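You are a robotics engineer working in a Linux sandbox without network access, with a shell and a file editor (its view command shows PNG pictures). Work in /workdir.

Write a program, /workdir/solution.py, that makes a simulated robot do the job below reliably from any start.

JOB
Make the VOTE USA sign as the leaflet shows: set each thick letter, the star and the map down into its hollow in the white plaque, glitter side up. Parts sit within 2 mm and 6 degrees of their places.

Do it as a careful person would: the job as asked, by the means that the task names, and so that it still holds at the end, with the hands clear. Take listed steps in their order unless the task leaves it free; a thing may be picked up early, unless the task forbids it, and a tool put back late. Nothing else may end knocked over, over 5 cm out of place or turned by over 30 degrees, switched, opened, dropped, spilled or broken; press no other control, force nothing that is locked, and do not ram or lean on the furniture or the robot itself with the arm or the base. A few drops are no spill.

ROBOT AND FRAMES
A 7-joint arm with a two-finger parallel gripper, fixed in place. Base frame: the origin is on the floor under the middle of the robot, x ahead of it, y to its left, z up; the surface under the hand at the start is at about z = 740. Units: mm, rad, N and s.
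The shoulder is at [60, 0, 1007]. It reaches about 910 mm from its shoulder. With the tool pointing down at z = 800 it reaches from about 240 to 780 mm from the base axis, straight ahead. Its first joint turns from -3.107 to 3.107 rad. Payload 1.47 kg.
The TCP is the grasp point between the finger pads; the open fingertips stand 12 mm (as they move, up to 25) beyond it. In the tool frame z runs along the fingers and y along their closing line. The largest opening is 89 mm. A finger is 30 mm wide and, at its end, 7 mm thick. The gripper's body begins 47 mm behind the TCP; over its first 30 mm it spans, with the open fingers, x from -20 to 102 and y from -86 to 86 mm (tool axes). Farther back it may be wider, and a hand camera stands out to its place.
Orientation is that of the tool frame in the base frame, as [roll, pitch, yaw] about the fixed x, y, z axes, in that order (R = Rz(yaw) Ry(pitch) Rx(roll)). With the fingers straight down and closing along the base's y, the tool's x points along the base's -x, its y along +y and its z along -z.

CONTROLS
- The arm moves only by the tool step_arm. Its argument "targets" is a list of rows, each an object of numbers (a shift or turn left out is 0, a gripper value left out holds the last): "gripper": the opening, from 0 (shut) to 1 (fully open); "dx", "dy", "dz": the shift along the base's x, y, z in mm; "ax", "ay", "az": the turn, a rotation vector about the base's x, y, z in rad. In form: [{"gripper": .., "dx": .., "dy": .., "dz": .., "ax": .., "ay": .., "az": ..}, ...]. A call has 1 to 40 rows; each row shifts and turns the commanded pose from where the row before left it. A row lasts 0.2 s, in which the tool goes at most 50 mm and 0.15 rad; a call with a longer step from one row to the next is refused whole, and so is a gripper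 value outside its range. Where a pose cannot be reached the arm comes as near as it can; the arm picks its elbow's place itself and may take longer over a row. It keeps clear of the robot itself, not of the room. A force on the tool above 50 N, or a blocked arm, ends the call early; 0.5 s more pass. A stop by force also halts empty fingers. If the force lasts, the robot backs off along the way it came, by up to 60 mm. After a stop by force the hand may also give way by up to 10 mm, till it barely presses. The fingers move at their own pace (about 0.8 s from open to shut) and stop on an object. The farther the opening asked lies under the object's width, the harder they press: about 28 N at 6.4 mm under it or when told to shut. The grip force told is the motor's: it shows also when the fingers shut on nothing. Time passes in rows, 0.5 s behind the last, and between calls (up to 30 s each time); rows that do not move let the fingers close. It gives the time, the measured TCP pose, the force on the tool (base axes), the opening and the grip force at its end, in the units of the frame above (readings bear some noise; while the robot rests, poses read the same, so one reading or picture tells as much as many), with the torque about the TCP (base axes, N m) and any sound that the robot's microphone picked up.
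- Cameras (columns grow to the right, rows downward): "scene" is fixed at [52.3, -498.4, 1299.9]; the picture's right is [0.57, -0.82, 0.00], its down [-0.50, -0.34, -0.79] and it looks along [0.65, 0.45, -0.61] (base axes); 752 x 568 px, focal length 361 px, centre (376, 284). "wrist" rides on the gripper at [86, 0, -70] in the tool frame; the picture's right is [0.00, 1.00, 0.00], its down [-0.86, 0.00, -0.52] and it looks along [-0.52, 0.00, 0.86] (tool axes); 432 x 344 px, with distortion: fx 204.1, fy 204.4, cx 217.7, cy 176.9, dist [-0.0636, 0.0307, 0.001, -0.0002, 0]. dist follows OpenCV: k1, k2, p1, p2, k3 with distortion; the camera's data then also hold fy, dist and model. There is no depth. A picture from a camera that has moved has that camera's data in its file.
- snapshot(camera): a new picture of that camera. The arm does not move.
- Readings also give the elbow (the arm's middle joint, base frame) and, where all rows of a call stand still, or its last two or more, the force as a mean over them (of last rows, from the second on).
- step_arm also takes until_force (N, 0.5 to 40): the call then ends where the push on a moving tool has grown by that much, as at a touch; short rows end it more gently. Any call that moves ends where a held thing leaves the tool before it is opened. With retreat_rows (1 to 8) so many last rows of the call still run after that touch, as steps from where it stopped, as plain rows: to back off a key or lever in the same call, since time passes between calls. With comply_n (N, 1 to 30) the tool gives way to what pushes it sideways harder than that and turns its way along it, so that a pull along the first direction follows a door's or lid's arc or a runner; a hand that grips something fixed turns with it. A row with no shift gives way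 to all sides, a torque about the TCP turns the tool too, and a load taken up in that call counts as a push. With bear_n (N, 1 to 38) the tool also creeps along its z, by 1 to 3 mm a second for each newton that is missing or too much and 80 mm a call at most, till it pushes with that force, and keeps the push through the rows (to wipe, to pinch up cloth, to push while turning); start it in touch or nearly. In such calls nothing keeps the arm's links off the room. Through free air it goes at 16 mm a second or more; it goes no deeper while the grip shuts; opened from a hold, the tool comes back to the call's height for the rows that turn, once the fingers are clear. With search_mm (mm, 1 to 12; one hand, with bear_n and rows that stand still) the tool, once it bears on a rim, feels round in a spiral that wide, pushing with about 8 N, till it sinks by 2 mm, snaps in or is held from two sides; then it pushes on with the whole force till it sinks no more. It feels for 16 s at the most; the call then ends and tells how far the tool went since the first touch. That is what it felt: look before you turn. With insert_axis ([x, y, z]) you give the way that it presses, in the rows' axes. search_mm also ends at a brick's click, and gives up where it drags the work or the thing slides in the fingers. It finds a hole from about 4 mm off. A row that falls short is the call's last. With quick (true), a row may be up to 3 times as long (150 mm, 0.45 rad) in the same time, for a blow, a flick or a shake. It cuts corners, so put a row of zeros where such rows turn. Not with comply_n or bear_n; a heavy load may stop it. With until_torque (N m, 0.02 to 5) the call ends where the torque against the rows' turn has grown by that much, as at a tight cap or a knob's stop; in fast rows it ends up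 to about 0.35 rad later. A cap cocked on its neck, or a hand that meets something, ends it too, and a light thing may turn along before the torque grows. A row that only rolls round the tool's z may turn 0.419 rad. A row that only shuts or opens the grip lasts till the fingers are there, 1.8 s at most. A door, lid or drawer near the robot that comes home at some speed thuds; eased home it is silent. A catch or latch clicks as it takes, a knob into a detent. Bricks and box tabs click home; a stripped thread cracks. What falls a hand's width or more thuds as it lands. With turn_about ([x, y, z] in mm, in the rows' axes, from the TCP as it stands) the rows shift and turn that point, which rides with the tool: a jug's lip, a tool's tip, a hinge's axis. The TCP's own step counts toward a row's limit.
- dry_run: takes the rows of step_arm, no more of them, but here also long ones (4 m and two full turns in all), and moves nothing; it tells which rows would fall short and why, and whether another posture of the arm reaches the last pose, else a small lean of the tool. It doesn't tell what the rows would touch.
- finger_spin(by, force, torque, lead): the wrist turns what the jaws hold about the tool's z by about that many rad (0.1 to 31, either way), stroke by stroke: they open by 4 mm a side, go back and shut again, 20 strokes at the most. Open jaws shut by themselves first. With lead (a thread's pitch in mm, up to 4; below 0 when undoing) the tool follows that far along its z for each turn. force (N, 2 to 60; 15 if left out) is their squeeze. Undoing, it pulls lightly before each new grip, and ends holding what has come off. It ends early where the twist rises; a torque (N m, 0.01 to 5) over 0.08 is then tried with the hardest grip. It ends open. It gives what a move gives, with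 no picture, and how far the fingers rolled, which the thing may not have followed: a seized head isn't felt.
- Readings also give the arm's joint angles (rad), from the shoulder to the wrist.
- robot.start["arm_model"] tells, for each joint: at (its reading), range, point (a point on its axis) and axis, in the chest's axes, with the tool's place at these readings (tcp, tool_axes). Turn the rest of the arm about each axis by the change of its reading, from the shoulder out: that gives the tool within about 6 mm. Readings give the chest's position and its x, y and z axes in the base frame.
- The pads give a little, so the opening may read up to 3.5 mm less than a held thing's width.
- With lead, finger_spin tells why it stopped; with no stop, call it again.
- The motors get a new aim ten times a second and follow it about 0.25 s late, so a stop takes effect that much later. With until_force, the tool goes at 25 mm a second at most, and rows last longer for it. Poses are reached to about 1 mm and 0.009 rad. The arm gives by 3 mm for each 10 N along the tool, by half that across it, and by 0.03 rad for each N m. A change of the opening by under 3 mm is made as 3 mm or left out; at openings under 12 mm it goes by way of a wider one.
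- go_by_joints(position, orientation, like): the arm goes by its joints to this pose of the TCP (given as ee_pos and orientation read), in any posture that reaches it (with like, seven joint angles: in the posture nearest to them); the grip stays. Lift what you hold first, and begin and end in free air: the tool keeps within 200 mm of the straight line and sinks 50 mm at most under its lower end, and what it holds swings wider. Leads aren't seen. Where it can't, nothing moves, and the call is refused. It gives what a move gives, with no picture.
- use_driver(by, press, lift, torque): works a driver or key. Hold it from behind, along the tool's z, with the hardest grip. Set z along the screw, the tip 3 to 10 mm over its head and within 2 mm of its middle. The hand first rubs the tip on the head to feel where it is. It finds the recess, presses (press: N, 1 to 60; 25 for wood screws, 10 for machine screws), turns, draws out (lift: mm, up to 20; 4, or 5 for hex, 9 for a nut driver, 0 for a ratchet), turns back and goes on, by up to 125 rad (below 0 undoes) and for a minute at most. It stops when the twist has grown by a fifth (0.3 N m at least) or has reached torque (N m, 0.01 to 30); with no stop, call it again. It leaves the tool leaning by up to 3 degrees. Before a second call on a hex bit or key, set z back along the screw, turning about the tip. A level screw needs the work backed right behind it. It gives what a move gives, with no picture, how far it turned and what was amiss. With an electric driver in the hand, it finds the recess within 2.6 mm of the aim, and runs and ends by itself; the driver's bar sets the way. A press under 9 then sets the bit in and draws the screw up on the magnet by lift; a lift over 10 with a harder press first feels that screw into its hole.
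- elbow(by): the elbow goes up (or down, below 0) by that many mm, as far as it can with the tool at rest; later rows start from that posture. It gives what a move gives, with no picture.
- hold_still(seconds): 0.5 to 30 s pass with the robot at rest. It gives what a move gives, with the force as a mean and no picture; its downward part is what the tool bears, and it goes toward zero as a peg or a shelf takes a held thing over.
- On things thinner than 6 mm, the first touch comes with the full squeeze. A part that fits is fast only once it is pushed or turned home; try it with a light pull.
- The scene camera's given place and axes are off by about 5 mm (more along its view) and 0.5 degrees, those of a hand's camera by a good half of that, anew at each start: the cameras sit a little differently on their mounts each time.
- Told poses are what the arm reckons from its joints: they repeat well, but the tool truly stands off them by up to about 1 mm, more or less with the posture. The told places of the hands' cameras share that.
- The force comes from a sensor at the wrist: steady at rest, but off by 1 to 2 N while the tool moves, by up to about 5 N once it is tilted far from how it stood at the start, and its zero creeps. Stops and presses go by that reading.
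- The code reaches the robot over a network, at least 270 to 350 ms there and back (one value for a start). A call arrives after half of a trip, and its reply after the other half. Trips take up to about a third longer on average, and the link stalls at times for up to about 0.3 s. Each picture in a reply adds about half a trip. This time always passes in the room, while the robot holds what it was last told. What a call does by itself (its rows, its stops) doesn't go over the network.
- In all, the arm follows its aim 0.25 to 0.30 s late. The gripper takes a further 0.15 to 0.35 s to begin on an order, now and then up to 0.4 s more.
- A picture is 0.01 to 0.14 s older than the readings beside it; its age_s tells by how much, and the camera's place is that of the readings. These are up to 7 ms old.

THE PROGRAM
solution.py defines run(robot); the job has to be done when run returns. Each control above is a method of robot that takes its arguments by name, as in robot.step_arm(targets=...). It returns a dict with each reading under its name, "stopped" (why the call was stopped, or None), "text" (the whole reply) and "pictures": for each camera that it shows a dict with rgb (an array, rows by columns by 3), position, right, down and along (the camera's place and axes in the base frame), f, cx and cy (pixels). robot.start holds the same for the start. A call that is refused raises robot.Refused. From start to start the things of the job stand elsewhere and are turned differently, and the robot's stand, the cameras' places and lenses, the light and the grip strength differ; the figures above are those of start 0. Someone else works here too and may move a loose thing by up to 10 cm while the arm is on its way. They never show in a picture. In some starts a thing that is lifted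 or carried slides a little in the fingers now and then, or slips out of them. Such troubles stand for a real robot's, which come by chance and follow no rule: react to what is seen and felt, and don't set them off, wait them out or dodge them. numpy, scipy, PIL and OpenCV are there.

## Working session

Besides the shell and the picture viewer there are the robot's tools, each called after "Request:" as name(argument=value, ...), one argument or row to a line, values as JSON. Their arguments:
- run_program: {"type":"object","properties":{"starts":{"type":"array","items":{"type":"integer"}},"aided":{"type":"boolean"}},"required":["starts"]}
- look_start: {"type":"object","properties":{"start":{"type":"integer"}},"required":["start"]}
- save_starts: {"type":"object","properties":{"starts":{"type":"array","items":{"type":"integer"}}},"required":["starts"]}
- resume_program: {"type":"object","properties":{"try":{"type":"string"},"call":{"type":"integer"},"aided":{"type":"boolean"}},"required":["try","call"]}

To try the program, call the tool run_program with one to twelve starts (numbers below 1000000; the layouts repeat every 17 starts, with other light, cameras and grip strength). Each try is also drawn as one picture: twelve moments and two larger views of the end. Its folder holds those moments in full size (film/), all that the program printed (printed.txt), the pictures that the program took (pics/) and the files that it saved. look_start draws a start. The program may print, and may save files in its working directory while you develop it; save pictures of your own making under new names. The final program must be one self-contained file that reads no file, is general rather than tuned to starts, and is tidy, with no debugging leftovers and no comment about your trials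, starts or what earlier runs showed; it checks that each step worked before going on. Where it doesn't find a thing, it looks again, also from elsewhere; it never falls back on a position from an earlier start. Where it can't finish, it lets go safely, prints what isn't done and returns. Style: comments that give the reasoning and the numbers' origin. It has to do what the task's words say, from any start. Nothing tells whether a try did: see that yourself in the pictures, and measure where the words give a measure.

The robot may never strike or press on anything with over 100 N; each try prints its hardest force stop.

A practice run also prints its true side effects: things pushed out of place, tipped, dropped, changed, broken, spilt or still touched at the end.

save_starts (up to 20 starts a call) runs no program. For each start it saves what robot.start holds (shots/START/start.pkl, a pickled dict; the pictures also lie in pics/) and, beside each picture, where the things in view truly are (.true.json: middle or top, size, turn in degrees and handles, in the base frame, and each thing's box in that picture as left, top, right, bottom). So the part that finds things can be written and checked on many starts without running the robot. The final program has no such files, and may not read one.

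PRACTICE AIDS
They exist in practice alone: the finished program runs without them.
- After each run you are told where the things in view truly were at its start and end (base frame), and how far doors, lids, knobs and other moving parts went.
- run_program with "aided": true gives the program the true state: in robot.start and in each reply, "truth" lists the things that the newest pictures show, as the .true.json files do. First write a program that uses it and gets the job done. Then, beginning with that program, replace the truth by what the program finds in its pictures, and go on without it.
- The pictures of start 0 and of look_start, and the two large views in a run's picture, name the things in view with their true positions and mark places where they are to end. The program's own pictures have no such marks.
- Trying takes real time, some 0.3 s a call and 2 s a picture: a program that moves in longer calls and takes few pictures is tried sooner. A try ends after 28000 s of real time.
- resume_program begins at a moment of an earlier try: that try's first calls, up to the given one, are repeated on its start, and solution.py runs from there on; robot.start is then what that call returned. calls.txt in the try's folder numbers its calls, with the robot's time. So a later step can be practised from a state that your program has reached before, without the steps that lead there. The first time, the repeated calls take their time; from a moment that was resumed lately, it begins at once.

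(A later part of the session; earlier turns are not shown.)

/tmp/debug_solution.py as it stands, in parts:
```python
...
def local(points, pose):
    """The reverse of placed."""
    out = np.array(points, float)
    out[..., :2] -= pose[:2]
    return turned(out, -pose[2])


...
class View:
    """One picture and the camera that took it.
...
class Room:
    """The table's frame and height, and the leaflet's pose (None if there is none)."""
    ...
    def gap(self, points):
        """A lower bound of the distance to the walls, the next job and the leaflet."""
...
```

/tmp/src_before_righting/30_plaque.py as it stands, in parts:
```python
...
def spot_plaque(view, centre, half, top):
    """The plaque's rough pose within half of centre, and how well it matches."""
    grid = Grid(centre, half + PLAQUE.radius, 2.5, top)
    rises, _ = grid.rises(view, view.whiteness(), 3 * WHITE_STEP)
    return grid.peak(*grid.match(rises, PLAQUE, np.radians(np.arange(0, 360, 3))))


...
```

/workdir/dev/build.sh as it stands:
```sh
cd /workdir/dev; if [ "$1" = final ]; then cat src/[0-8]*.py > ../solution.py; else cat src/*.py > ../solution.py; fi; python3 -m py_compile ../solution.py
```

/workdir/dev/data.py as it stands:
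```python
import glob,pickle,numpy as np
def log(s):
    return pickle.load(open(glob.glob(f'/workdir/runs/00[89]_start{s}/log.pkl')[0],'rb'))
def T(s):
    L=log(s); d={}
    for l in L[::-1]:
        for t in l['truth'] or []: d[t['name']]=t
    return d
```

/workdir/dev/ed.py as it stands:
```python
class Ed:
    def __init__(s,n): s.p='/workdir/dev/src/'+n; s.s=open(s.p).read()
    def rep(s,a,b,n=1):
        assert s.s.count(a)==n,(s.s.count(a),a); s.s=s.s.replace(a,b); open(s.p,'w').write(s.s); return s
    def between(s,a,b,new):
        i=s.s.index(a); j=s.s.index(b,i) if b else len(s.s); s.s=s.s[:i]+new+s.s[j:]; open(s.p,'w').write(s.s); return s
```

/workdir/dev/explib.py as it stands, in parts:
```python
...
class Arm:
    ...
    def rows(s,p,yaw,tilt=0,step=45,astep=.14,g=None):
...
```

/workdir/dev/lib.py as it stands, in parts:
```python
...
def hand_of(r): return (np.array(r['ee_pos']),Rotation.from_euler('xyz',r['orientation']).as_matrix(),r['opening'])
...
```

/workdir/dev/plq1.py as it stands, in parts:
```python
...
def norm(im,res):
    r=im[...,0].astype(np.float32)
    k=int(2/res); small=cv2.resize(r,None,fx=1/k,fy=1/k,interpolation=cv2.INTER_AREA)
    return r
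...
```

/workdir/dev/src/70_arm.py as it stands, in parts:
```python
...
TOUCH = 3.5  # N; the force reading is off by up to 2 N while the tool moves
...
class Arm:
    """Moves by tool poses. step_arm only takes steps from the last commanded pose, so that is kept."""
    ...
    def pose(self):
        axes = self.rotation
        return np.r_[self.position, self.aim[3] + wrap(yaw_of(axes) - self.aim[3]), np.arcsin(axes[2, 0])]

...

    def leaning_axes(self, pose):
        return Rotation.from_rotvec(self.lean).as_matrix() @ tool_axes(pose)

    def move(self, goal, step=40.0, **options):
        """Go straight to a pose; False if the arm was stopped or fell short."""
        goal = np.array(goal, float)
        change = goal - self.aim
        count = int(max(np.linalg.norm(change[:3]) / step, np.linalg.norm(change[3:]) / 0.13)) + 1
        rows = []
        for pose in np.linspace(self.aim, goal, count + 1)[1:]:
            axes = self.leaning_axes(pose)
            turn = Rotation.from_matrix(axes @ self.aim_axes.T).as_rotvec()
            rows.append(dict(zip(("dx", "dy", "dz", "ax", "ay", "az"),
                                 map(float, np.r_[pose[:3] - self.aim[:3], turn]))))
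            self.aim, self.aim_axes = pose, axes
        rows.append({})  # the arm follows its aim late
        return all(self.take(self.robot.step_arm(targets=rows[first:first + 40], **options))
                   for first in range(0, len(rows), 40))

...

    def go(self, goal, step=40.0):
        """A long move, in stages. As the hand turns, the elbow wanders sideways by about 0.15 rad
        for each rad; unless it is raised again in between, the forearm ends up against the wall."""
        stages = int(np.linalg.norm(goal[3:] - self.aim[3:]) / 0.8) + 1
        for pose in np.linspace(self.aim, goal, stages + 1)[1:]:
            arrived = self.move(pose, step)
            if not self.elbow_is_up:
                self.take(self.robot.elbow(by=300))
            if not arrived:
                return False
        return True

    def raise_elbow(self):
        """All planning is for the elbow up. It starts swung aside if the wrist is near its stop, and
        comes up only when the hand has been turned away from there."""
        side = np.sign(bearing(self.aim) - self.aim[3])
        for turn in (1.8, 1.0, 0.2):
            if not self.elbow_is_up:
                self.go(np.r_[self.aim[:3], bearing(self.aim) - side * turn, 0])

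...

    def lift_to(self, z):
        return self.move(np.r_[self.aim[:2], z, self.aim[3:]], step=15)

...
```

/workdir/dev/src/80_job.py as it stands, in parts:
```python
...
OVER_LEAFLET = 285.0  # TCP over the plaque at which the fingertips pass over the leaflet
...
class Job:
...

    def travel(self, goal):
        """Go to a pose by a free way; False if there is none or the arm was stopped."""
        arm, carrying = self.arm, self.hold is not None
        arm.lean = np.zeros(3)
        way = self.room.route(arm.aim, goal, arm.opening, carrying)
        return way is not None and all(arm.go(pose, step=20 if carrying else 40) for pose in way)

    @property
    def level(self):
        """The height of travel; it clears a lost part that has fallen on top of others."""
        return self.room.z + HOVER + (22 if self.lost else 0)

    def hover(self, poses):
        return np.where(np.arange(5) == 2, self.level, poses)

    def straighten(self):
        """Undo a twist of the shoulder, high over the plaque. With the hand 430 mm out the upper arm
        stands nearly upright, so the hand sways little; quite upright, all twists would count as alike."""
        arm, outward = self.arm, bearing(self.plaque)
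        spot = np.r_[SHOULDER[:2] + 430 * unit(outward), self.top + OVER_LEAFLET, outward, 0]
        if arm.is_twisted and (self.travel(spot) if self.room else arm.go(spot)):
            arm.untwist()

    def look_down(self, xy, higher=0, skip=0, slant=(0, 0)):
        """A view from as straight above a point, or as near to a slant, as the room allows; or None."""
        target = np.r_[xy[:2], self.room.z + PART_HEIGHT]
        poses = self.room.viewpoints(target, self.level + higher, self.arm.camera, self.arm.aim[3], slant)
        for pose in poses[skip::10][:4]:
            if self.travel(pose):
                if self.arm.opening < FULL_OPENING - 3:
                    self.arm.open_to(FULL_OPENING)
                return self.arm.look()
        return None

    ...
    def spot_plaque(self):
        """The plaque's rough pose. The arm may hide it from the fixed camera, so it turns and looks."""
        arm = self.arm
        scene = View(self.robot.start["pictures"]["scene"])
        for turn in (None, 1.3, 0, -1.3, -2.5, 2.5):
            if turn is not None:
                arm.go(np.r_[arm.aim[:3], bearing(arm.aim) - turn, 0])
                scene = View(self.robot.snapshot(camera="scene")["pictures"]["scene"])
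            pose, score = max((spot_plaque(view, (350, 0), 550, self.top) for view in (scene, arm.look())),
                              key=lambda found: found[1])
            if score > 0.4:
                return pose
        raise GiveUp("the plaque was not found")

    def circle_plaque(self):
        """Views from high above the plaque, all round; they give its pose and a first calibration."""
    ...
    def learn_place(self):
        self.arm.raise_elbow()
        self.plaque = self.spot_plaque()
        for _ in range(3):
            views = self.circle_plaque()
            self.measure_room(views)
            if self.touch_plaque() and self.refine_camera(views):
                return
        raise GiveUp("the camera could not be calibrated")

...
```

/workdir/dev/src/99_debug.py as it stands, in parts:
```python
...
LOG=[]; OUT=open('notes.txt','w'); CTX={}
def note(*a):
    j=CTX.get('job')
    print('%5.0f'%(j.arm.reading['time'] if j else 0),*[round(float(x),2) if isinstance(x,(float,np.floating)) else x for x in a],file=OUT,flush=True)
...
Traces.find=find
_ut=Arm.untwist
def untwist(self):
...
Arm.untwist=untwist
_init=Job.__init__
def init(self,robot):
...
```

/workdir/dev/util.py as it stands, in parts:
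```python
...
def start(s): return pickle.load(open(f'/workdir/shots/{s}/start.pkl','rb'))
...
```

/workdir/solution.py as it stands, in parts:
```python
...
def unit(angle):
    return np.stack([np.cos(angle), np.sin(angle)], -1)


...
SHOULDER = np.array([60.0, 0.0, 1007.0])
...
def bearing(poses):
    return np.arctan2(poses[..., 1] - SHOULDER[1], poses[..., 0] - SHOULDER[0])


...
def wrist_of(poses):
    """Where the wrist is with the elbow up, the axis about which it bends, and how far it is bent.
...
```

```bash
cd /workdir/dev; cat src/30_plaque.py; cat > t49.py <<'E'
from lib import *
import json
rooms=pickle.load(open('rooms.pkl','rb'))
for f in sorted(glob.glob('/workdir/shots/*/start.pkl'),key=lambda f:int(f.split('/')[3])):
    s=pickle.load(open(f,'rb')); n=int(f.split('/')[3]); r=Room(*rooms[n%17][0]); p=np.array(s['ee_pos'])
    sc=View(s['pictures']['scene']); w=View(s['pictures']['wrist'],np.zeros(6),hand_of(s))
    a=spot_plaque(sc,(350,0),550,758.); b=spot_plaque(w,(350,0),550,758.)
    t=[t for k in ('scene','wrist') for t in json.load(open(f'/workdir/shots/{n}/pics/000_{k}.true.json'))['things'] if 'plaque' in t['name']]
    best=max(a,b,key=lambda x:x[1])
    err=np.linalg.norm(best[0][:2]-t[0]['centre'][:2]) if t else -1
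    if n<17: print('cam',n,np.round(local(sc.position,r.table)),np.round(s['pictures']['scene']['along'],2),round(a[1],2))
    if best[1]<0.5 or err>20: print(n,n%17,'%.2f %.2f err %.0f'%(a[1],b[1],err),'uv',np.round(local(p[:2],r.table)),'gap %.0f'%r.gap(p[None])[0],round(s['joint angles'][2],1))
E
python3 t49.py
```

```text
# ---------------------------------------------------------------- the plaque

WHITE_STEP = 0.1  # the least step that counts as an edge of something white


def spot_plaque(view, centre, half, top):
    """The plaque's rough pose within half of centre, and how well it matches."""
    grid = Grid(centre, half + PLAQUE.radius, 2.5, top)
    rises, _ = grid.rises(view, view.whiteness(), 3 * WHITE_STEP)
    return grid.peak(*grid.match(rises, PLAQUE, np.radians(np.arange(0, 360, 3))))


def plaque_edge(empty):
    """The rim and the hollows of these parts."""
    return Shape(PLAQUE_RIM, [part.hollow for part in empty]).edge(2.5)


def fit_plaque(views, pose, top, empty=PARTS, reaches=(6, 3, 2, 2)):
    """The plaque's exact pose and height, and the counts of fit_outline."""
    shots = [(view, view.light(), *plaque_edge(empty)) for view in views]
    x, counts = fit_outline(shots, draw_level, np.r_[pose, top], [50, 50, 1, 1], reaches, WHITE_STEP)
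    return x[:3], x[3], counts.sum(0)


def calibrate(views, pose, top, mount, reaches):
    """Fit the plaque and the wrist camera's mount together.

    Views at different yaws tell the camera's offset from the tool's axis, tilted ones its height.
    Gives the plaque's pose and height, the mount, and each view's share of matching edge.
    """
    shots = [(view, view.light(), *plaque_edge(PARTS)) for view in views]
    freedom = [100, 100, 1, 0.01] + [2] * 3 + [0.3] * 3
    x, counts = fit_outline(shots, draw_level, np.r_[pose, top, mount], freedom, reaches, WHITE_STEP)
    return x[:3], x[3], x[4:], counts[:, 1] / np.maximum(counts[:, 0], 1)

cam 0 [-145. -619. 1300.] [ 0.65  0.45 -0.61] 0.76
cam 1 [-650.  282. 1299.] [-0.31 -0.44 -0.84] 0.85
cam 2 [-782.  213. 1299.] [ 0.23 -0.52 -0.82] 0.88
cam 3 [-802.   94. 1300.] [ 0.77 -0.17 -0.61] 0.82
cam 4 [-452.  333. 1459.] [-0.18 -0.48 -0.86] 0.9
cam 5 [-447.  336. 1459.] [ 0.17 -0.49 -0.85] 0.86
cam 6 [-1002.    98.  1460.] [ 0.69 -0.2  -0.7 ] 0.82
cam 7 [-847.   88. 1300.] [ 0.74 -0.11 -0.66] 0.91
cam 8 [-950.  196. 1300.] [ 0.71 -0.21 -0.68] 0.89
cam 9 [-896.  -12. 1300.] [ 0.78 -0.08 -0.63] 0.86
cam 10 [-626.  158. 1299.] [ 0.29 -0.62 -0.73] 0.9
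cam 11 [-185. -616. 1300.] [ 0.65  0.48 -0.58] 0.89
cam 12 [-1027.   154.  1459.] [ 0.33 -0.51 -0.79] 0.85
cam 13 [-952.  140. 1460.] [ 0.16 -0.71 -0.69] 0.87
cam 14 [-976.  -30. 1300.] [ 0.02 -0.9  -0.44] 0.85
cam 15 [-1001.    92.  1459.] [ 0.09 -0.63 -0.77] 0.89
cam 16 [-744.   36. 1299.] [ 0.38 -0.58 -0.72] 0.87
1076 5 0.28 0.46 err 1 uv [-467.  225.] gap 177 0.0
```

```bash
cd /workdir/dev; cat > /tmp/e.py <<'E'
from ed import Ed
e=Ed('70_arm.py')
e.between('''    @property
    def elbow_is_up(self):''','''    def leaning_axes(self, pose):''','''    @property
    def elbow_aside(self):
        sideways = unit(bearing(wrist_of(self.pose)[0]) + np.pi / 2)
        return abs((self.reading["elbow"] - SHOULDER)[:2] @ sideways)

    @property
    def is_askew(self):
        """All planning is for the elbow up. It is held aside if the wrist is near its stop, or if the
        shoulder's first and third joint have turned far against each other."""
        return self.elbow_aside > 80 or abs(self.reading["joint angles"][2]) > 1.3

''')
e.rep("if not self.elbow_is_up:\n                self.take","if self.elbow_aside > 30:\n                self.take")
e.between('''    def raise_elbow(self):''','''    def lift_to(self, z):''','''    def straighten(self):
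        """Turn the wrist to the middle of its range and the shoulder's third joint back to zero."""
        outward = bearing(self.aim)
        self.go(np.r_[self.aim[:3], outward, 0])
        _, _, _, elbow, _, wrist, _ = self.reading["joint angles"]
        with contextlib.suppress(self.robot.Refused):  # the work can mostly go on without it
            self.reading = self.robot.go_by_joints(position=self.reading["ee_pos"],
                                                   orientation=self.reading["orientation"],
                                                   like=[float(outward), 0, 0, elbow, 0, wrist, 0])
            self.aim, self.aim_axes = self.pose, self.rotation

''')
e=Ed('80_job.py')
e.between('''    def straighten(self):''','''    def look_down(self, xy''','''    def straighten(self):
        """If the arm is askew, set it right, high over the plaque, where there is room to turn.

        With the hand 430 mm out the upper arm stands nearly upright, so the hand sways little. On
        the way it turns no more than it must, since it may start close to the wall.
        """
        arm, outward = self.arm, bearing(self.plaque)
        turn = np.clip(bearing(arm.aim) - arm.aim[3], -2.4, 2.4)
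        spot = np.r_[SHOULDER[:2] + 430 * unit(outward), self.top + OVER_LEAFLET, outward - turn, 0]
        if not arm.is_askew:
            return
        if self.room is None:
            arm.go(spot)
        elif not self.travel(spot):
            return
        arm.straighten()

''')
e.rep('''        self.arm.raise_elbow()
''','')
e.between('''        """The plaque's rough pose. The arm may hide''','''            pose, score = max(''','''        """The plaque's rough pose. The arm may hide it from the fixed camera; then it draws back and
        looks round, turning gently, since nothing is known of the room yet."""
        arm = self.arm
        scene = View(self.robot.start["pictures"]["scene"])
        for turn in (None, 2.4, 1.3, 0, -1.3, -2.4):
            if turn is not None:
                side, outward = np.sign(self.robot.start["joint angles"][6]) or 1, bearing(arm.aim)
                arm.lift_to(max(self.top + OVER_LEAFLET, arm.aim[2]))
                arm.move(np.r_[SHOULDER[:2] + 310 * unit(outward), arm.aim[2:]])
                arm.move(np.r_[arm.aim[:3], outward - side * turn, 0], until_force=2 * TOUCH)
                scene = View(self.robot.snapshot(camera="scene")["pictures"]["scene"])
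''')
e=Ed('99_debug.py')
e.between('_ut=Arm.untwist','_init=Job.__init__','''_ut=Arm.straighten
def straighten(self):
    a=np.round(self.reading['joint angles'],2); p=self.pose; _ut(self); note('STOP UNTWIST',a,np.round(self.reading['joint angles'],2),self.pose-p)
Arm.straighten=straighten
''')
E
PYTHONPATH=. python3 /tmp/e.py; sh build.sh; cat > starttest.py <<'E'

def run(robot):
    job=Job(robot); arm=job.arm
    job.plaque=job.spot_plaque(); views=job.circle_plaque()
    for l in LOG: print(np.round(l['r']['joint angles'],1),end=' ')
    print(''.join(l[:200]+'\n' for l in open('notes.txt') if '#' not in l))
E
cat starttest.py >> ../solution.py; grep -n "def spot_plaque(self)" -A22 src/80_job.py
```

```text
94:    def spot_plaque(self):
95-        """The plaque's rough pose. The arm may hide it from the fixed camera; then it draws back and
96-        looks round, turning gently, since nothing is known of the room yet."""
97-        arm = self.arm
98-        scene = View(self.robot.start["pictures"]["scene"])
99-        for turn in (None, 2.4, 1.3, 0, -1.3, -2.4):
100-            if turn is not None:
101-                side, outward = np.sign(self.robot.start["joint angles"][6]) or 1, bearing(arm.aim)
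102-                arm.lift_to(max(self.top + OVER_LEAFLET, arm.aim[2]))
103-                arm.move(np.r_[SHOULDER[:2] + 310 * unit(outward), arm.aim[2:]])
104-                arm.move(np.r_[arm.aim[:3], outward - side * turn, 0], until_force=2 * TOUCH)
105-                scene = View(self.robot.snapshot(camera="scene")["pictures"]["scene"])
106-            pose, score = max((spot_plaque(view, (350, 0), 550, self.top) for view in (scene, arm.look())),
107-                              key=lambda found: found[1])
108-            if score > 0.4:
109-                return pose
110-        raise GiveUp("the plaque was not found")
111-
112-    def circle_plaque(self):
113-        """Views from high above the plaque, all round; they give its pose and a first calibration."""
114-        arm = self.arm
115-        high = self.top + OVER_LEAFLET
116-        arm.lift_to(max(high, arm.aim[2]))
```

Request:
run_program(
  starts=[105,1048,1021,1030,4,5,11,1079],
  aided=true,
)

```text
start 105: the program ran to its end; ended at 67 s after 41 calls; force stops 0; side effects: none; picture: runs/040_start105/film.png
truly, at the start (base frame, mm): sign plaque middle [327.0, 485.0, 749.0], turned -49.0 degrees; thick v letter middle [679.0, 193.0, 748.0], turned -15.0 degrees; thick o letter middle [506.0, 266.0, 748.0], turned -40.0 degrees; thick t letter middle [260.0, 381.0, 748.0], turned -168.0 degrees; thick e letter middle [552.0, 123.0, 748.0], turned 128.0 degrees; thick u letter middle [549.0, 326.0, 748.0], turned 12.0 degrees; thick s letter middle [459.0, 350.0, 748.0], turned 9.0 degrees; thick a letter middle [416.0, 256.0, 748.0], turned 3.0 degrees; thick red star middle [788.0, 315.0, 748.0], turned -167.0 degrees; thick glitter map inlay middle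 [572.0, 214.0, 748.0], turned -53.0 degrees
truly, at the end (base frame, mm): sign plaque middle [327.0, 485.0, 749.0], turned -49.0 degrees; thick v letter middle [679.0, 193.0, 748.0], turned -15.0 degrees; thick o letter middle [506.0, 266.0, 748.0], turned -40.0 degrees; thick t letter middle [260.0, 381.0, 748.0], turned -168.0 degrees; thick e letter middle [552.0, 123.0, 748.0], turned 128.0 degrees; thick u letter middle [549.0, 326.0, 748.0], turned 12.0 degrees; thick s letter middle [459.0, 350.0, 748.0], turned 9.0 degrees; thick a letter middle [416.0, 256.0, 748.0], turned 3.0 degrees; thick glitter map inlay middle [572.0, 214.0, 748.0], turned -53.0 degrees; sign leaflet middle [604.0, 518.0, 873.0], turned -47.0 degrees; clamp frame middle [117.0, 739.0, 757.0], turned -43.0 degrees; frame rest middle [117.0, 739.0, 746.0], turned -45.0 degrees
[ 1.5  1.1 -2.1  2.1  0.9  1.7  2.4] [ 0.6  0.2  0.6  1.6 -0.1  1.4  2.5] [ 0.5  0.2  0.7  1.6 -0.1  1.4  1.5] [ 0.4  0.2  0.8  1.6 -0.2  1.4  0.6] [ 0.3  0.2  0.9  1.6 -0.2  1.4 -0.3] [ 0.6  0.2  0.6  1.6 -0.1  1.4 -1.3] [ 0.5  0.2  0.6  1.6 -0.1  1.4 -2.3]    30 STOP UNTWIST [ 2.06  1.56 -2.34  1.86  1.29  2.31  1.41] [ 0.1  -0.27  0.86  2.    0.21  1.33 -0.18] [-0.7  0.  -0.4  2.4 -0. ]

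start 1048: the program ran to its end; ended at 31 s after 20 calls; force stops 0; side effects: none; picture: runs/040_start1048/film.png
truly, at the start (base frame, mm): sign plaque middle [479.0, 234.0, 749.0], turned -42.0 degrees; thick v letter middle [594.0, 72.0, 748.0], turned 90.0 degrees; thick o letter middle [513.0, -38.0, 748.0], turned -18.0 degrees; thick t letter middle [345.0, 160.0, 748.0], turned -91.0 degrees; thick e letter middle [715.0, -42.0, 748.0], turned -116.0 degrees; thick u letter middle [463.0, 31.0, 748.0], turned -30.0 degrees; thick s letter middle [659.0, 113.0, 748.0], turned -174.0 degrees; thick a letter middle [418.0, 98.0, 748.0], turned 38.0 degrees; thick red star middle [783.0, 101.0, 748.0], turned 9.0 degrees; thick glitter map inlay middle [598.0, -82.0, 748.0], turned 116.0 degrees; door middle [263.0, -617.0, 999.0], turned to 0.0 degrees (shut 0.0, open 100.0)
truly, at the end (base frame, mm): sign plaque middle [479.0, 234.0, 749.0], turned -42.0 degrees; thick v letter middle [594.0, 72.0, 748.0], turned 90.0 degrees; thick o letter middle [513.0, -38.0, 748.0], turned -18.0 degrees; thick t letter middle [345.0, 160.0, 748.0], turned -91.0 degrees; thick e letter middle [715.0, -42.0, 748.0], turned -116.0 degrees; thick u letter middle [463.0, 31.0, 748.0], turned -30.0 degrees; thick s letter middle [659.0, 113.0, 748.0], turned -174.0 degrees; thick a letter middle [418.0, 98.0, 748.0], turned 38.0 degrees; thick red star middle [783.0, 101.0, 748.0], turned 9.0 degrees; thick glitter map inlay middle [598.0, -82.0, 748.0], turned 116.0 degrees; sign leaflet middle [603.0, 382.0, 873.0], turned -44.0 degrees
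truly, parts that move: door turns from 0 (shut) to 100 (open) degrees: 0 at the start, 0 to 0 on the way, 0 at the end
[-0.6  0.  -0.1  1.9  0.   1.2  2.5] [-0.  -0.2  0.5  2.   0.1  1.3  2.3] [ 0.  -0.1  0.4  2.   0.1  1.3  1.3] [ 0.1 -0.1  0.4  2.   0.1  1.3  0.4] [ 0.2 -0.1  0.3  2.   0.   1.3 -0.5] [ 0.2 -0.1  0.3  2.   0.   1.3 -1.4] [ 0.3 -0.1  0.2  2.   0.   1.3 -2.4]

start 1021: the program ran to its end; ended at 34 s after 21 calls; force stops 0; side effects: none; picture: runs/040_start1021/film.png
truly, at the start (base frame, mm): sign plaque middle [480.0, 309.0, 749.0], turned -47.0 degrees; thick v letter middle [547.0, 81.0, 748.0], turned 54.0 degrees; thick o letter middle [657.0, -28.0, 748.0], turned -129.0 degrees; thick t letter middle [872.0, 191.0, 748.0], turned 52.0 degrees; thick e letter middle [411.0, 125.0, 748.0], turned 26.0 degrees; thick u letter middle [646.0, -104.0, 748.0], turned 44.0 degrees; thick s letter middle [731.0, 15.0, 748.0], turned -61.0 degrees; thick a letter middle [482.0, 138.0, 748.0], turned 146.0 degrees; thick red star middle [796.0, 140.0, 748.0], turned 85.0 degrees; thick glitter map inlay middle [650.0, 150.0, 748.0], turned -25.0 degrees; door middle [298.0, -581.0, 999.0], turned to 0.0 degrees (shut 0.0, open 100.0)
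truly, at the end (base frame, mm): sign plaque middle [480.0, 309.0, 749.0], turned -47.0 degrees; thick v letter middle [547.0, 81.0, 748.0], turned 54.0 degrees; thick o letter middle [657.0, -28.0, 748.0], turned -129.0 degrees; thick e letter middle [411.0, 125.0, 748.0], turned 26.0 degrees; thick u letter middle [646.0, -104.0, 748.0], turned 44.0 degrees; thick a letter middle [482.0, 138.0, 748.0], turned 146.0 degrees; thick red star middle [796.0, 140.0, 748.0], turned 85.0 degrees; thick glitter map inlay middle [650.0, 150.0, 748.0], turned -25.0 degrees; sign leaflet middle [672.0, 382.0, 873.0], turned -45.0 degrees; thumb nut middle [176.0, 446.0, 746.0], turned -45.0 degrees
truly, parts that move: door turns from 0 (shut) to 100 (open) degrees: 0 at the start, 0 to 0 on the way, 0 at the end
[-1.   0.   0.4  1.9 -0.   1.2  2.5] [ 0.1  0.1  0.6  1.8 -0.   1.3  2.4] [ 0.1  0.1  0.6  1.8 -0.   1.3  1.4] [ 0.   0.1  0.6  1.8 -0.   1.3  0.5] [ 0.   0.1  0.6  1.8 -0.   1.3 -0.4] [ 0.   0.1  0.6  1.8 -0.   1.3 -1.4] [ 0.   0.1  0.6  1.8 -0.   1.3 -2.4]

start 1030: the program ran to its end; ended at 46 s after 27 calls; force stops 0; side effects: none; picture: runs/040_start1030/film.png
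truly, at the start (base frame, mm): sign plaque middle [368.0, 403.0, 749.0], turned -45.0 degrees; thick v letter middle [627.0, 88.0, 748.0], turned 129.0 degrees; thick o letter middle [370.0, 199.0, 748.0], turned -16.0 degrees; thick t letter middle [512.0, 228.0, 748.0], turned 122.0 degrees; thick e letter middle [539.0, 2.0, 748.0], turned -13.0 degrees; thick u letter middle [603.0, 202.0, 748.0], turned -151.0 degrees; thick s letter middle [482.0, 164.0, 748.0], turned 17.0 degrees; thick a letter middle [764.0, 311.0, 748.0], turned -38.0 degrees; thick red star middle [684.0, 169.0, 748.0], turned 30.0 degrees; thick glitter map inlay middle [560.0, 119.0, 748.0], turned -120.0 degrees
truly, at the end (base frame, mm): sign plaque middle [368.0, 403.0, 749.0], turned -45.0 degrees; thick v letter middle [627.0, 88.0, 748.0], turned 129.0 degrees; thick o letter middle [370.0, 199.0, 748.0], turned -16.0 degrees; thick t letter middle [512.0, 228.0, 748.0], turned 122.0 degrees; thick e letter middle [539.0, 2.0, 748.0], turned -13.0 degrees; thick u letter middle [603.0, 202.0, 748.0], turned -151.0 degrees; thick s letter middle [482.0, 164.0, 748.0], turned 17.0 degrees; thick red star middle [684.0, 169.0, 748.0], turned 30.0 degrees; thick glitter map inlay middle [560.0, 119.0, 748.0], turned -120.0 degrees; sign leaflet middle [566.0, 488.0, 873.0], turned -45.0 degrees; thumb nut middle [70.0, 552.0, 746.0], turned -45.0 degrees
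[ 1.6 -0.6 -1.2  1.8 -0.6  1.5 -2.7] [ 0.8 -0.   0.1  1.8  0.   1.3  2.4] [ 0.8 -0.   0.1  1.8  0.   1.3  1.4] [0.8 0.  0.1 1.8 0.  1.3 0.4] [ 0.8 -0.   0.2  1.8  0.   1.3 -0.5] [ 0.7 -0.   0.2  1.8  0.   1.3 -1.4] [ 0.7  0.   0.2  1.8  0.   1.3 -2.4]    17 STOP UNTWIST [ 1.26 -0.18 -0.31  2.   -0.06  1.31 -2.35] [ 0.93 -0.16 -0.01  2.   -0.    1.31  0.  ] [ 0.6 -0.3 -0.4 -2.4  0. ]

start 4: the program ran to its end; ended at 69 s after 41 calls; force stops 0; side effects: none; picture: runs/040_start4/film.png
truly, at the start (base frame, mm): sign plaque middle [294.0, 409.0, 749.0], turned -45.0 degrees; thick v letter middle [652.0, 171.0, 748.0], turned -132.0 degrees; thick o letter middle [364.0, 129.0, 748.0], turned -69.0 degrees; thick t letter middle [404.0, 227.0, 748.0], turned 68.0 degrees; thick e letter middle [503.0, 67.0, 748.0], turned -146.0 degrees; thick u letter middle [537.0, 233.0, 748.0], turned -34.0 degrees; thick s letter middle [169.0, 339.0, 748.0], turned -62.0 degrees; thick a letter middle [282.0, 230.0, 748.0], turned -19.0 degrees; thick red star middle [727.0, 290.0, 748.0], turned 73.0 degrees; thick glitter map inlay middle [497.0, 162.0, 748.0], turned -40.0 degrees
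truly, at the end (base frame, mm): sign plaque middle [294.0, 409.0, 749.0], turned -45.0 degrees; thick v letter middle [652.0, 171.0, 748.0], turned -132.0 degrees; thick o letter middle [364.0, 129.0, 748.0], turned -69.0 degrees; thick t letter middle [404.0, 227.0, 748.0], turned 68.0 degrees; thick e letter middle [503.0, 67.0, 748.0], turned -146.0 degrees; thick u letter middle [537.0, 233.0, 748.0], turned -34.0 degrees; thick s letter middle [169.0, 339.0, 748.0], turned -62.0 degrees; thick a letter middle [282.0, 230.0, 748.0], turned -19.0 degrees; thick red star middle [727.0, 290.0, 748.0], turned 73.0 degrees; thick glitter map inlay middle [497.0, 162.0, 748.0], turned -40.0 degrees; sign leaflet middle [432.0, 531.0, 873.0], turned -46.0 degrees; thumb nut middle [-1.0, 552.0, 746.0], turned -45.0 degrees
[-1.2 -0.8  0.8  2.4  0.5  1.4  2.5] [ 0.4 -0.2  0.6  2.   0.1  1.3 -2.5] [ 0.3 -0.2  0.7  2.   0.1  1.3 -1.5] [ 0.2 -0.2  0.8  2.   0.1  1.3 -0.6] [ 0.1 -0.2  0.9  2.   0.2  1.3  0.3] [ 0.7 -0.1  0.3  2.   0.   1.3  1.4] [ 0.7 -0.1  0.4  2.   0.   1.3  2.4]    30 STOP UNTWIST [-1.11 -1.56  0.8   1.86  1.29  2.3   1.41] [ 0.08 -0.28  0.86  2.    0.22  1.33 -0.19] [-0.4 -0.9  0.5  2.4  0. ]

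start 5: the program ran to its end; ended at 75 s after 47 calls; force stops 0; side effects: none; picture: runs/040_start5/film.png
truly, at the start (base frame, mm): sign plaque middle [178.0, 378.0, 749.0], turned -53.0 degrees; thick v letter middle [553.0, 123.0, 748.0], turned -68.0 degrees; thick o letter middle [470.0, 169.0, 748.0], turned -128.0 degrees; thick t letter middle [659.0, 260.0, 748.0], turned -70.0 degrees; thick e letter middle [680.0, 343.0, 748.0], turned -150.0 degrees; thick u letter middle [386.0, 326.0, 748.0], turned 37.0 degrees; thick s letter middle [641.0, 176.0, 748.0], turned -139.0 degrees; thick a letter middle [431.0, 284.0, 748.0], turned -132.0 degrees; thick red star middle [443.0, 81.0, 748.0], turned -117.0 degrees; thick glitter map inlay middle [386.0, 199.0, 748.0], turned -40.0 degrees
truly, at the end (base frame, mm): sign plaque middle [178.0, 378.0, 749.0], turned -53.0 degrees; thick v letter middle [553.0, 123.0, 748.0], turned -68.0 degrees; thick o letter middle [470.0, 169.0, 748.0], turned -128.0 degrees; thick t letter middle [659.0, 260.0, 748.0], turned -70.0 degrees; thick e letter middle [680.0, 343.0, 748.0], turned -150.0 degrees; thick u letter middle [386.0, 326.0, 748.0], turned 37.0 degrees; thick s letter middle [641.0, 176.0, 748.0], turned -139.0 degrees; thick a letter middle [431.0, 284.0, 748.0], turned -132.0 degrees; thick red star middle [443.0, 81.0, 748.0], turned -117.0 degrees; thick glitter map inlay middle [386.0, 199.0, 748.0], turned -40.0 degrees; sign leaflet middle [447.0, 509.0, 873.0], turned -44.0 degrees; thumb nut middle [-1.0, 552.0, 746.0], turned -45.0 degrees; thumb nut middle [-56.0, 579.0, 746.0], turned -45.0 degrees; clamp frame middle [46.0, 668.0, 757.0], turned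 -43.0 degrees
[-1.5 -1.   0.8  2.1  0.6  1.8  2.3] [ 0.8 -0.4  0.4  2.2  0.2  1.3 -2.5] [ 1.  -0.4  0.2  2.2  0.1  1.3 -1.5] [ 0.8 -0.4  0.4  2.2  0.1  1.3 -0.6] [ 1.1 -0.4  0.2  2.2  0.1  1.3  0.4] [ 0.9 -0.4  0.3  2.2  0.1  1.3  1.3] [ 0.7 -0.4  0.4  2.2  0.2  1.3  2.2]    31 STOP UNTWIST [-1.08 -1.73  0.62  1.84  1.44  2.53  1.36] [ 0.11 -0.34  1.    1.99  0.3   1.35 -0.25] [ 0.1  -0.2   0.3   2.41 -0.  ]

start 11: the program ran to its end; ended at 60 s after 34 calls; force stops 0; side effects: none; picture: runs/040_start11/film.png
truly, at the start (base frame, mm): sign plaque middle [479.0, 234.0, 749.0], turned -42.0 degrees; thick v letter middle [594.0, 72.0, 748.0], turned 90.0 degrees; thick o letter middle [513.0, -38.0, 748.0], turned -18.0 degrees; thick t letter middle [345.0, 160.0, 748.0], turned -91.0 degrees; thick e letter middle [715.0, -42.0, 748.0], turned -116.0 degrees; thick u letter middle [463.0, 31.0, 748.0], turned -30.0 degrees; thick s letter middle [659.0, 113.0, 748.0], turned -174.0 degrees; thick a letter middle [418.0, 98.0, 748.0], turned 38.0 degrees; thick red star middle [783.0, 101.0, 748.0], turned 9.0 degrees; thick glitter map inlay middle [598.0, -82.0, 748.0], turned 116.0 degrees
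truly, at the end (base frame, mm): sign plaque middle [479.0, 234.0, 749.0], turned -42.0 degrees; thick v letter middle [594.0, 72.0, 748.0], turned 90.0 degrees; thick o letter middle [513.0, -38.0, 748.0], turned -18.0 degrees; thick t letter middle [345.0, 160.0, 748.0], turned -91.0 degrees; thick e letter middle [715.0, -42.0, 748.0], turned -116.0 degrees; thick u letter middle [463.0, 31.0, 748.0], turned -30.0 degrees; thick s letter middle [659.0, 113.0, 748.0], turned -174.0 degrees; thick a letter middle [418.0, 98.0, 748.0], turned 38.0 degrees; thick red star middle [783.0, 101.0, 748.0], turned 9.0 degrees; thick glitter map inlay middle [598.0, -82.0, 748.0], turned 116.0 degrees; sign leaflet middle [603.0, 382.0, 873.0], turned -44.0 degrees
[ 1.4  1.1 -2.1  2.1  0.9  1.7  2.3] [ 0.3 -0.1  0.2  1.9  0.   1.3  2.4] [ 0.4 -0.1  0.1  1.9  0.   1.3  1.4] [ 0.4 -0.1  0.1  1.9  0.   1.3  0.4] [ 0.4 -0.1  0.1  1.9  0.   1.3 -0.5] [ 0.4 -0.1  0.1  1.9  0.   1.3 -1.4] [ 0.5 -0.1  0.   1.9  0.   1.3 -2.4]    30 STOP UNTWIST [ 2.89  0.22 -2.46  2.    0.14  1.32  2.28] [ 0.47 -0.17  0.02  2.    0.01  1.31 -0.01] [ 0.  -1.1  0.7  2.4 -0. ]

start 1079: the program ran to its end; ended at 56 s after 33 calls; force stops 0; side effects: none; picture: runs/040_start1079/film.png
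truly, at the start (base frame, mm): sign plaque middle [302.0, 364.0, 749.0], turned 141.0 degrees; thick v letter middle [649.0, 25.0, 748.0], turned 74.0 degrees; thick o letter middle [515.0, 171.0, 748.0], turned -22.0 degrees; thick t letter middle [722.0, 91.0, 748.0], turned 131.0 degrees; thick e letter middle [580.0, -37.0, 748.0], turned -41.0 degrees; thick u letter middle [653.0, 157.0, 748.0], turned 20.0 degrees; thick s letter middle [481.0, 29.0, 748.0], turned -109.0 degrees; thick a letter middle [272.0, 184.0, 748.0], turned -163.0 degrees; thick red star middle [402.0, 189.0, 748.0], turned 82.0 degrees; thick glitter map inlay middle [568.0, 72.0, 748.0], turned -138.0 degrees
truly, at the end (base frame, mm): sign plaque middle [302.0, 364.0, 749.0], turned 141.0 degrees; thick o letter middle [515.0, 171.0, 748.0], turned -22.0 degrees; thick t letter middle [722.0, 91.0, 748.0], turned 131.0 degrees; thick e letter middle [580.0, -37.0, 748.0], turned -41.0 degrees; thick u letter middle [653.0, 157.0, 748.0], turned 20.0 degrees; thick s letter middle [481.0, 29.0, 748.0], turned -109.0 degrees; thick a letter middle [272.0, 184.0, 748.0], turned -163.0 degrees; thick red star middle [402.0, 189.0, 748.0], turned 82.0 degrees; thick glitter map inlay middle [568.0, 72.0, 748.0], turned -138.0 degrees; sign leaflet middle [551.0, 411.0, 873.0], turned -45.0 degrees; thumb nut middle [105.0, 446.0, 746.0], turned -45.0 degrees; clamp frame middle [152.0, 562.0, 757.0], turned -43.0 degrees; frame rest middle [152.0, 562.0, 746.0], turned -45.0 degrees; thumb nut middle [50.0, 473.0, 746.0], turned -45.0 degrees; thumb nut middle [23.0, 528.0, 746.0], turned -45.0 degrees
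[-1.9 -0.9  1.2  2.2  0.8  1.5  2.1] [ 1.1 -0.3 -0.1  2.1 -0.   1.3 -2.4] [ 1.1 -0.3 -0.1  2.1 -0.   1.3 -1.4] [ 0.9 -0.3  0.   2.1  0.   1.3 -0.5] [ 0.8 -0.3  0.2  2.1  0.   1.3  0.4] [ 0.8 -0.3  0.2  2.1  0.1  1.3  1.4] [ 0.6 -0.3  0.3  2.1  0.1  1.3  2.3]    27 STOP UNTWIST [ 0.3  -0.21  0.63  2.    0.13  1.32  2.3 ] [ 0.97 -0.17  0.02  2.    0.    1.31 -0.01] [ 0.3  -0.1   0.6   2.41 -0.  ]
```

```bash
cd /workdir/dev; cat > /tmp/e.py <<'E'
from ed import Ed
e=Ed('80_job.py')
e.between('''        scene = View(self.robot.start["pictures"]["scene"])
        for turn in (None, 2.4''','''            pose, score = max(''','''        outward, scene = bearing(arm.aim), View(self.robot.start["pictures"]["scene"])
        side = np.sign(outward - arm.aim[3]) or 1
        for turn in (None, 2.4, 1.3, 0, -1.3, -2.4):
            if turn is not None:
                arm.lift_to(max(self.top + OVER_LEAFLET, arm.aim[2]))
                arm.move(np.r_[SHOULDER[:2] + 310 * unit(outward), arm.aim[2:]])
                arm.move(np.r_[arm.aim[:3], outward - side * turn, 0], until_force=2 * TOUCH)
                scene = View(self.robot.snapshot(camera="scene")["pictures"]["scene"])
''')
E
PYTHONPATH=. python3 /tmp/e.py; sh build.sh; cat > starttest.py <<'E'

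_sp=spot_plaque; N=[0]
def spot_plaque(*a):
    N[0]+=1; p,s=_sp(*a)
    if N[0]<=12: print('%.2f'%s,end=' ')
    return p,(s if N[0]>10 else 0)
def run(robot):
    job=Job(robot); arm=job.arm
    job.plaque=job.spot_plaque(); views=job.circle_plaque()
    for l in LOG: print(np.round(l['r']['joint angles'],1),end=' ')
    print(''.join(l[:200]+'\n' for l in open('notes.txt') if '#' not in l))
E
cat starttest.py >> ../solution.py
```

```text
(no output)
```

Request:
run_program(
  starts=[1076,105,4],
  aided=true,
)

```text
start 1076: the program ran to its end; ended at 95 s after 56 calls; force stops 0; side effects: none; picture: runs/041_start1076/film.png
truly, at the start (base frame, mm): sign plaque middle [178.0, 378.0, 749.0], turned -53.0 degrees; thick v letter middle [553.0, 123.0, 748.0], turned -68.0 degrees; thick o letter middle [470.0, 169.0, 748.0], turned -128.0 degrees; thick t letter middle [659.0, 260.0, 748.0], turned -70.0 degrees; thick e letter middle [680.0, 343.0, 748.0], turned -150.0 degrees; thick u letter middle [386.0, 326.0, 748.0], turned 37.0 degrees; thick s letter middle [641.0, 176.0, 748.0], turned -139.0 degrees; thick a letter middle [431.0, 284.0, 748.0], turned -132.0 degrees; thick red star middle [443.0, 81.0, 748.0], turned -117.0 degrees; thick glitter map inlay middle [386.0, 199.0, 748.0], turned -40.0 degrees; sign leaflet middle [447.0, 509.0, 873.0], turned -44.0 degrees; thumb nut middle [-1.0, 552.0, 746.0], turned -45.0 degrees; clamp frame middle [46.0, 668.0, 757.0], turned -43.0 degrees; frame rest middle [46.0, 668.0, 746.0], turned -45.0 degrees
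truly, at the end (base frame, mm): sign plaque middle [178.0, 378.0, 749.0], turned -53.0 degrees; thick v letter middle [553.0, 123.0, 748.0], turned -68.0 degrees; thick o letter middle [470.0, 169.0, 748.0], turned -128.0 degrees; thick t letter middle [659.0, 260.0, 748.0], turned -70.0 degrees; thick e letter middle [680.0, 343.0, 748.0], turned -150.0 degrees; thick u letter middle [386.0, 326.0, 748.0], turned 37.0 degrees; thick s letter middle [641.0, 176.0, 748.0], turned -139.0 degrees; thick a letter middle [431.0, 284.0, 748.0], turned -132.0 degrees; thick red star middle [443.0, 81.0, 748.0], turned -117.0 degrees; thick glitter map inlay middle [386.0, 199.0, 748.0], turned -40.0 degrees; sign leaflet middle [447.0, 509.0, 873.0], turned -44.0 degrees; thumb nut middle [-1.0, 552.0, 746.0], turned -45.0 degrees; thumb nut middle [-56.0, 579.0, 746.0], turned -45.0 degrees; clamp frame middle [46.0, 668.0, 757.0], turned -43.0 degrees
0.28 0.46 0.86 0.83 0.86 0.53 0.86 0.69 0.86 0.76 0.86 0.81 [ 1.   0.1  0.   1.8 -0.   1.3 -2.1] [ 1.1 -0.6 -0.   2.4 -0.   1.4 -2.4] [ 0.8 -0.6  0.2  2.3  0.1  1.4 -1.4] [ 0.5 -0.6  0.4  2.3  0.2  1.4 -0.2] [ 0.2 -0.7  0.6  2.3  0.4  1.5  0.9] [ 0.1 -0.8  0.7  2.3  0.5  1.5  1.9] [ 0.9 -0.4  0.3  2.2  0.1  1.3  2.3] [ 1.1 -0.4  0.1  2.2  0.1  1.3  1.3] [ 1.2 -0.4  0.   2.2  0.   1.3  0.4] [ 1.4 -0.4 -0.1  2.2 -0.   1.3 -0.4] [ 1.5 -0.4 -0.2  2.2 -0.1  1.3 -1.3] [ 1.7 -0.4 -0.4  2.2 -0.1  1.3 -2.3]    61 STOP UNTWIST [ 0.6  -0.21  0.59  2.    0.12  1.31  2.3 ] [ 1.2  -0.17  0.05  2.    0.    1.31 -0.  ] [-0.3 -0.6  0.3  2.4 -0. ]

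start 105: the program crashed; ended at 63 s after 37 calls; force stops 1, the hardest at 50 N; side effects: flush door leaf is still touched; picture: runs/041_start105/film.png
truly, at the start (base frame, mm): sign plaque middle [327.0, 485.0, 749.0], turned -49.0 degrees; thick v letter middle [679.0, 193.0, 748.0], turned -15.0 degrees; thick o letter middle [506.0, 266.0, 748.0], turned -40.0 degrees; thick t letter middle [260.0, 381.0, 748.0], turned -168.0 degrees; thick e letter middle [552.0, 123.0, 748.0], turned 128.0 degrees; thick u letter middle [549.0, 326.0, 748.0], turned 12.0 degrees; thick s letter middle [459.0, 350.0, 748.0], turned 9.0 degrees; thick a letter middle [416.0, 256.0, 748.0], turned 3.0 degrees; thick red star middle [788.0, 315.0, 748.0], turned -167.0 degrees; thick glitter map inlay middle [572.0, 214.0, 748.0], turned -53.0 degrees
truly, at the end (base frame, mm): sign plaque middle [327.0, 485.0, 749.0], turned -49.0 degrees; thick v letter middle [679.0, 193.0, 748.0], turned -15.0 degrees; thick o letter middle [506.0, 266.0, 748.0], turned -40.0 degrees; thick t letter middle [260.0, 381.0, 748.0], turned -168.0 degrees; thick e letter middle [552.0, 123.0, 748.0], turned 128.0 degrees; thick u letter middle [549.0, 326.0, 748.0], turned 12.0 degrees; thick s letter middle [459.0, 350.0, 748.0], turned 9.0 degrees; thick a letter middle [416.0, 256.0, 748.0], turned 3.0 degrees; thick red star middle [788.0, 315.0, 748.0], turned -167.0 degrees; thick glitter map inlay middle [572.0, 214.0, 748.0], turned -53.0 degrees; door middle [192.0, -405.0, 999.0], turned to -0.0 degrees (shut 0.0, open 100.0)
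truly, parts that move: door turns from 0 (shut) to 100 (open) degrees: -0 at the start, -0 to -0 on the way, -0 at the end
0.86 0.14 0.86 0.40 0.86 0.71 0.86 0.14 0.86 0.12 0.86 0.13 Traceback (most recent call last):
  File "<frozen runpy>", line 203, in _run_module_as_main
  File "<frozen runpy>", line 88, in _run_code
  File "solution.py", line 2160, in run
    job.plaque=job.spot_plaque(); views=job.circle_plaque()
                                        ~~~~~~~~~~~~~~~~~^^
  File "solution.py", line 1383, in circle_plaque
    arm.go(np.r_[spot, outward - side * turn, 0])
    ~~~~~~^^^^^^^^^^^^^^^^^^^^^^^^^^^^^^^^^^^^^^^
  File "solution.py", line 1196, in go
    arrived = self.move(pose, step)
  File "solution.py", line 2092, in move
    try: ok=_move(self,goal,*a,**k)
            ~~~~~^^^^^^^^^^^^^^^^^^
  File "solution.py", line 1178, in move
    return all(self.take(self.robot.step_arm(targets=rows[first:first + 40], **options))
               for first in range(0, len(rows), 40))
  File "solution.py", line 1178, in <genexpr>
    return all(self.take(self.robot.step_arm(targets=rows[first:first + 40], **options))
                         ~~~~~~~~~~~~~~~~~~~^^^^^^^^^^^^^^^^^^^^^^^^^^^^^^^^^^^^^^^^^^^
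           ~~~~~~~~~~~~^^
Refused: row 1 steps farther than a row can; nothing moved

start 4: the program ran to its end; ended at 93 s after 57 calls; force stops 0; side effects: none; picture: runs/041_start4/film.png
truly, at the start (base frame, mm): sign plaque middle [294.0, 409.0, 749.0], turned -45.0 degrees; thick v letter middle [652.0, 171.0, 748.0], turned -132.0 degrees; thick o letter middle [364.0, 129.0, 748.0], turned -69.0 degrees; thick t letter middle [404.0, 227.0, 748.0], turned 68.0 degrees; thick e letter middle [503.0, 67.0, 748.0], turned -146.0 degrees; thick u letter middle [537.0, 233.0, 748.0], turned -34.0 degrees; thick s letter middle [169.0, 339.0, 748.0], turned -62.0 degrees; thick a letter middle [282.0, 230.0, 748.0], turned -19.0 degrees; thick red star middle [727.0, 290.0, 748.0], turned 73.0 degrees; thick glitter map inlay middle [497.0, 162.0, 748.0], turned -40.0 degrees
truly, at the end (base frame, mm): sign plaque middle [294.0, 409.0, 749.0], turned -45.0 degrees; thick v letter middle [652.0, 171.0, 748.0], turned -132.0 degrees; thick o letter middle [364.0, 129.0, 748.0], turned -69.0 degrees; thick t letter middle [404.0, 227.0, 748.0], turned 68.0 degrees; thick e letter middle [503.0, 67.0, 748.0], turned -146.0 degrees; thick u letter middle [537.0, 233.0, 748.0], turned -34.0 degrees; thick s letter middle [169.0, 339.0, 748.0], turned -62.0 degrees; thick a letter middle [282.0, 230.0, 748.0], turned -19.0 degrees; thick red star middle [727.0, 290.0, 748.0], turned 73.0 degrees; thick glitter map inlay middle [497.0, 162.0, 748.0], turned -40.0 degrees; sign leaflet middle [432.0, 531.0, 873.0], turned -46.0 degrees; thumb nut middle [-1.0, 552.0, 746.0], turned -45.0 degrees
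0.90 0.14 0.90 0.50 0.90 0.72 0.90 0.73 0.90 0.73 0.90 0.73 [-1.2 -0.8  0.8  2.4  0.5  1.4  2.5] [-1.  -0.8  0.6  2.3  0.4  1.5  2. ] [-0.7 -0.7  0.4  2.3  0.3  1.4  1. ] [-0.7 -0.7  0.4  2.3  0.3  1.4  1. ] [-0.7 -0.7  0.4  2.3  0.3  1.4  1. ] [-0.7 -0.7  0.4  2.4  0.2  1.4  1. ] [-1.2  0.2  2.3  2.  -0.2  1.3 -2.3] [-1.3  0.2  2.4  2.  -0.1  1.3 -1.3] [-1.3  0.2  2.4  2.  -0.1  1.3 -0.4] [-1.4  0.2  2.5  2.  -0.1  1.3  0.5] [-1.5  0.2  2.6  2.  -0.1  1.3  1.5] [-1.5  0.2  2.6  2.  -0.1  1.3  2.5]    25 STOP spot_plaque/run/<module> [-0.51 -0.33  0.2  -1.27  0.  ] [-0.1, 0.1, -0.1] 88.8 stopped in row 2: the force on the tool changed by as much as was asked; the commanded pose now lies on the r
   32 STOP spot_plaque/run/<module> [-2.11 -1.03 -0.4  -2.55  0.  ] [-1.1, 0.6, 0.6] 88.8 stopped in row 2: the force on the tool changed by as much as was asked; the commanded pose now lies on the ro
   39 STOP spot_plaque/run/<module> [-2.21 -0.13  0.    2.66  0.01] [-1.8, 0.1, 0.3] 88.8 stopped in row 2: the force on the tool changed by as much as was asked; the commanded pose now lies on the ro
   50 STOP go/straighten/circle_plaque [ 15.37 -69.06  -0.3    0.25   0.  ] [0.2, 0.0, -0.3] 88.8  reach

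   53 STOP go/straighten/straighten [0.   0.1  0.   0.69 0.  ] [-0.3, 0.0, 0.0] 88.8  reach

   60 STOP UNTWIST [-0.26 -0.63  0.9   2.13  0.49  1.45  3.05] [-0.51  1.2   2.19  2.06 -0.92  1.87 -1.92] [-0.1   0.3   0.4  -0.01  0.  ]
```

```bash
cd /workdir/dev; cat > /tmp/e.py <<'E'
from ed import Ed
e=Ed('80_job.py')
e.between('''                arm.lift_to(max(self.top + OVER_LEAFLET, arm.aim[2]))
                arm.move(np.r_[SHOULDER''','''                scene = View(self.robot.snapshot(''','''                arm.lift_to(max(self.top + OVER_LEAFLET, arm.aim[2]))
                back = np.r_[SHOULDER[:2] + 310 * unit(outward), arm.aim[2:]]
                if arm.go(back) and not arm.go(np.r_[back[:3], outward - side * turn, 0], until_force=TOUCH):
                    arm.go(back)
''')
e=Ed('70_arm.py')
e.rep('''            rows.append(dict(zip(("dx", "dy", "dz", "ax", "ay", "az"),
                                 map(float, np.r_[pose[:3] - self.aim[:3], turn]))))
''','''            pieces = int(np.linalg.norm(turn) / 0.149) + 1  # after a stop the tool may stand awry
            row = np.r_[pose[:3] - self.aim[:3], turn] / pieces
            rows += [dict(zip(("dx", "dy", "dz", "ax", "ay", "az"), map(float, row)))] * pieces
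''')
e.rep("def go(self, goal, step=40.0):","def go(self, goal, step=40.0, **options):")
e.rep("arrived = self.move(pose, step)","arrived = self.move(pose, step, **options)")
E
PYTHONPATH=. python3 /tmp/e.py; sh build.sh; cat starttest.py >> ../solution.py
```

```text
(no output)
```

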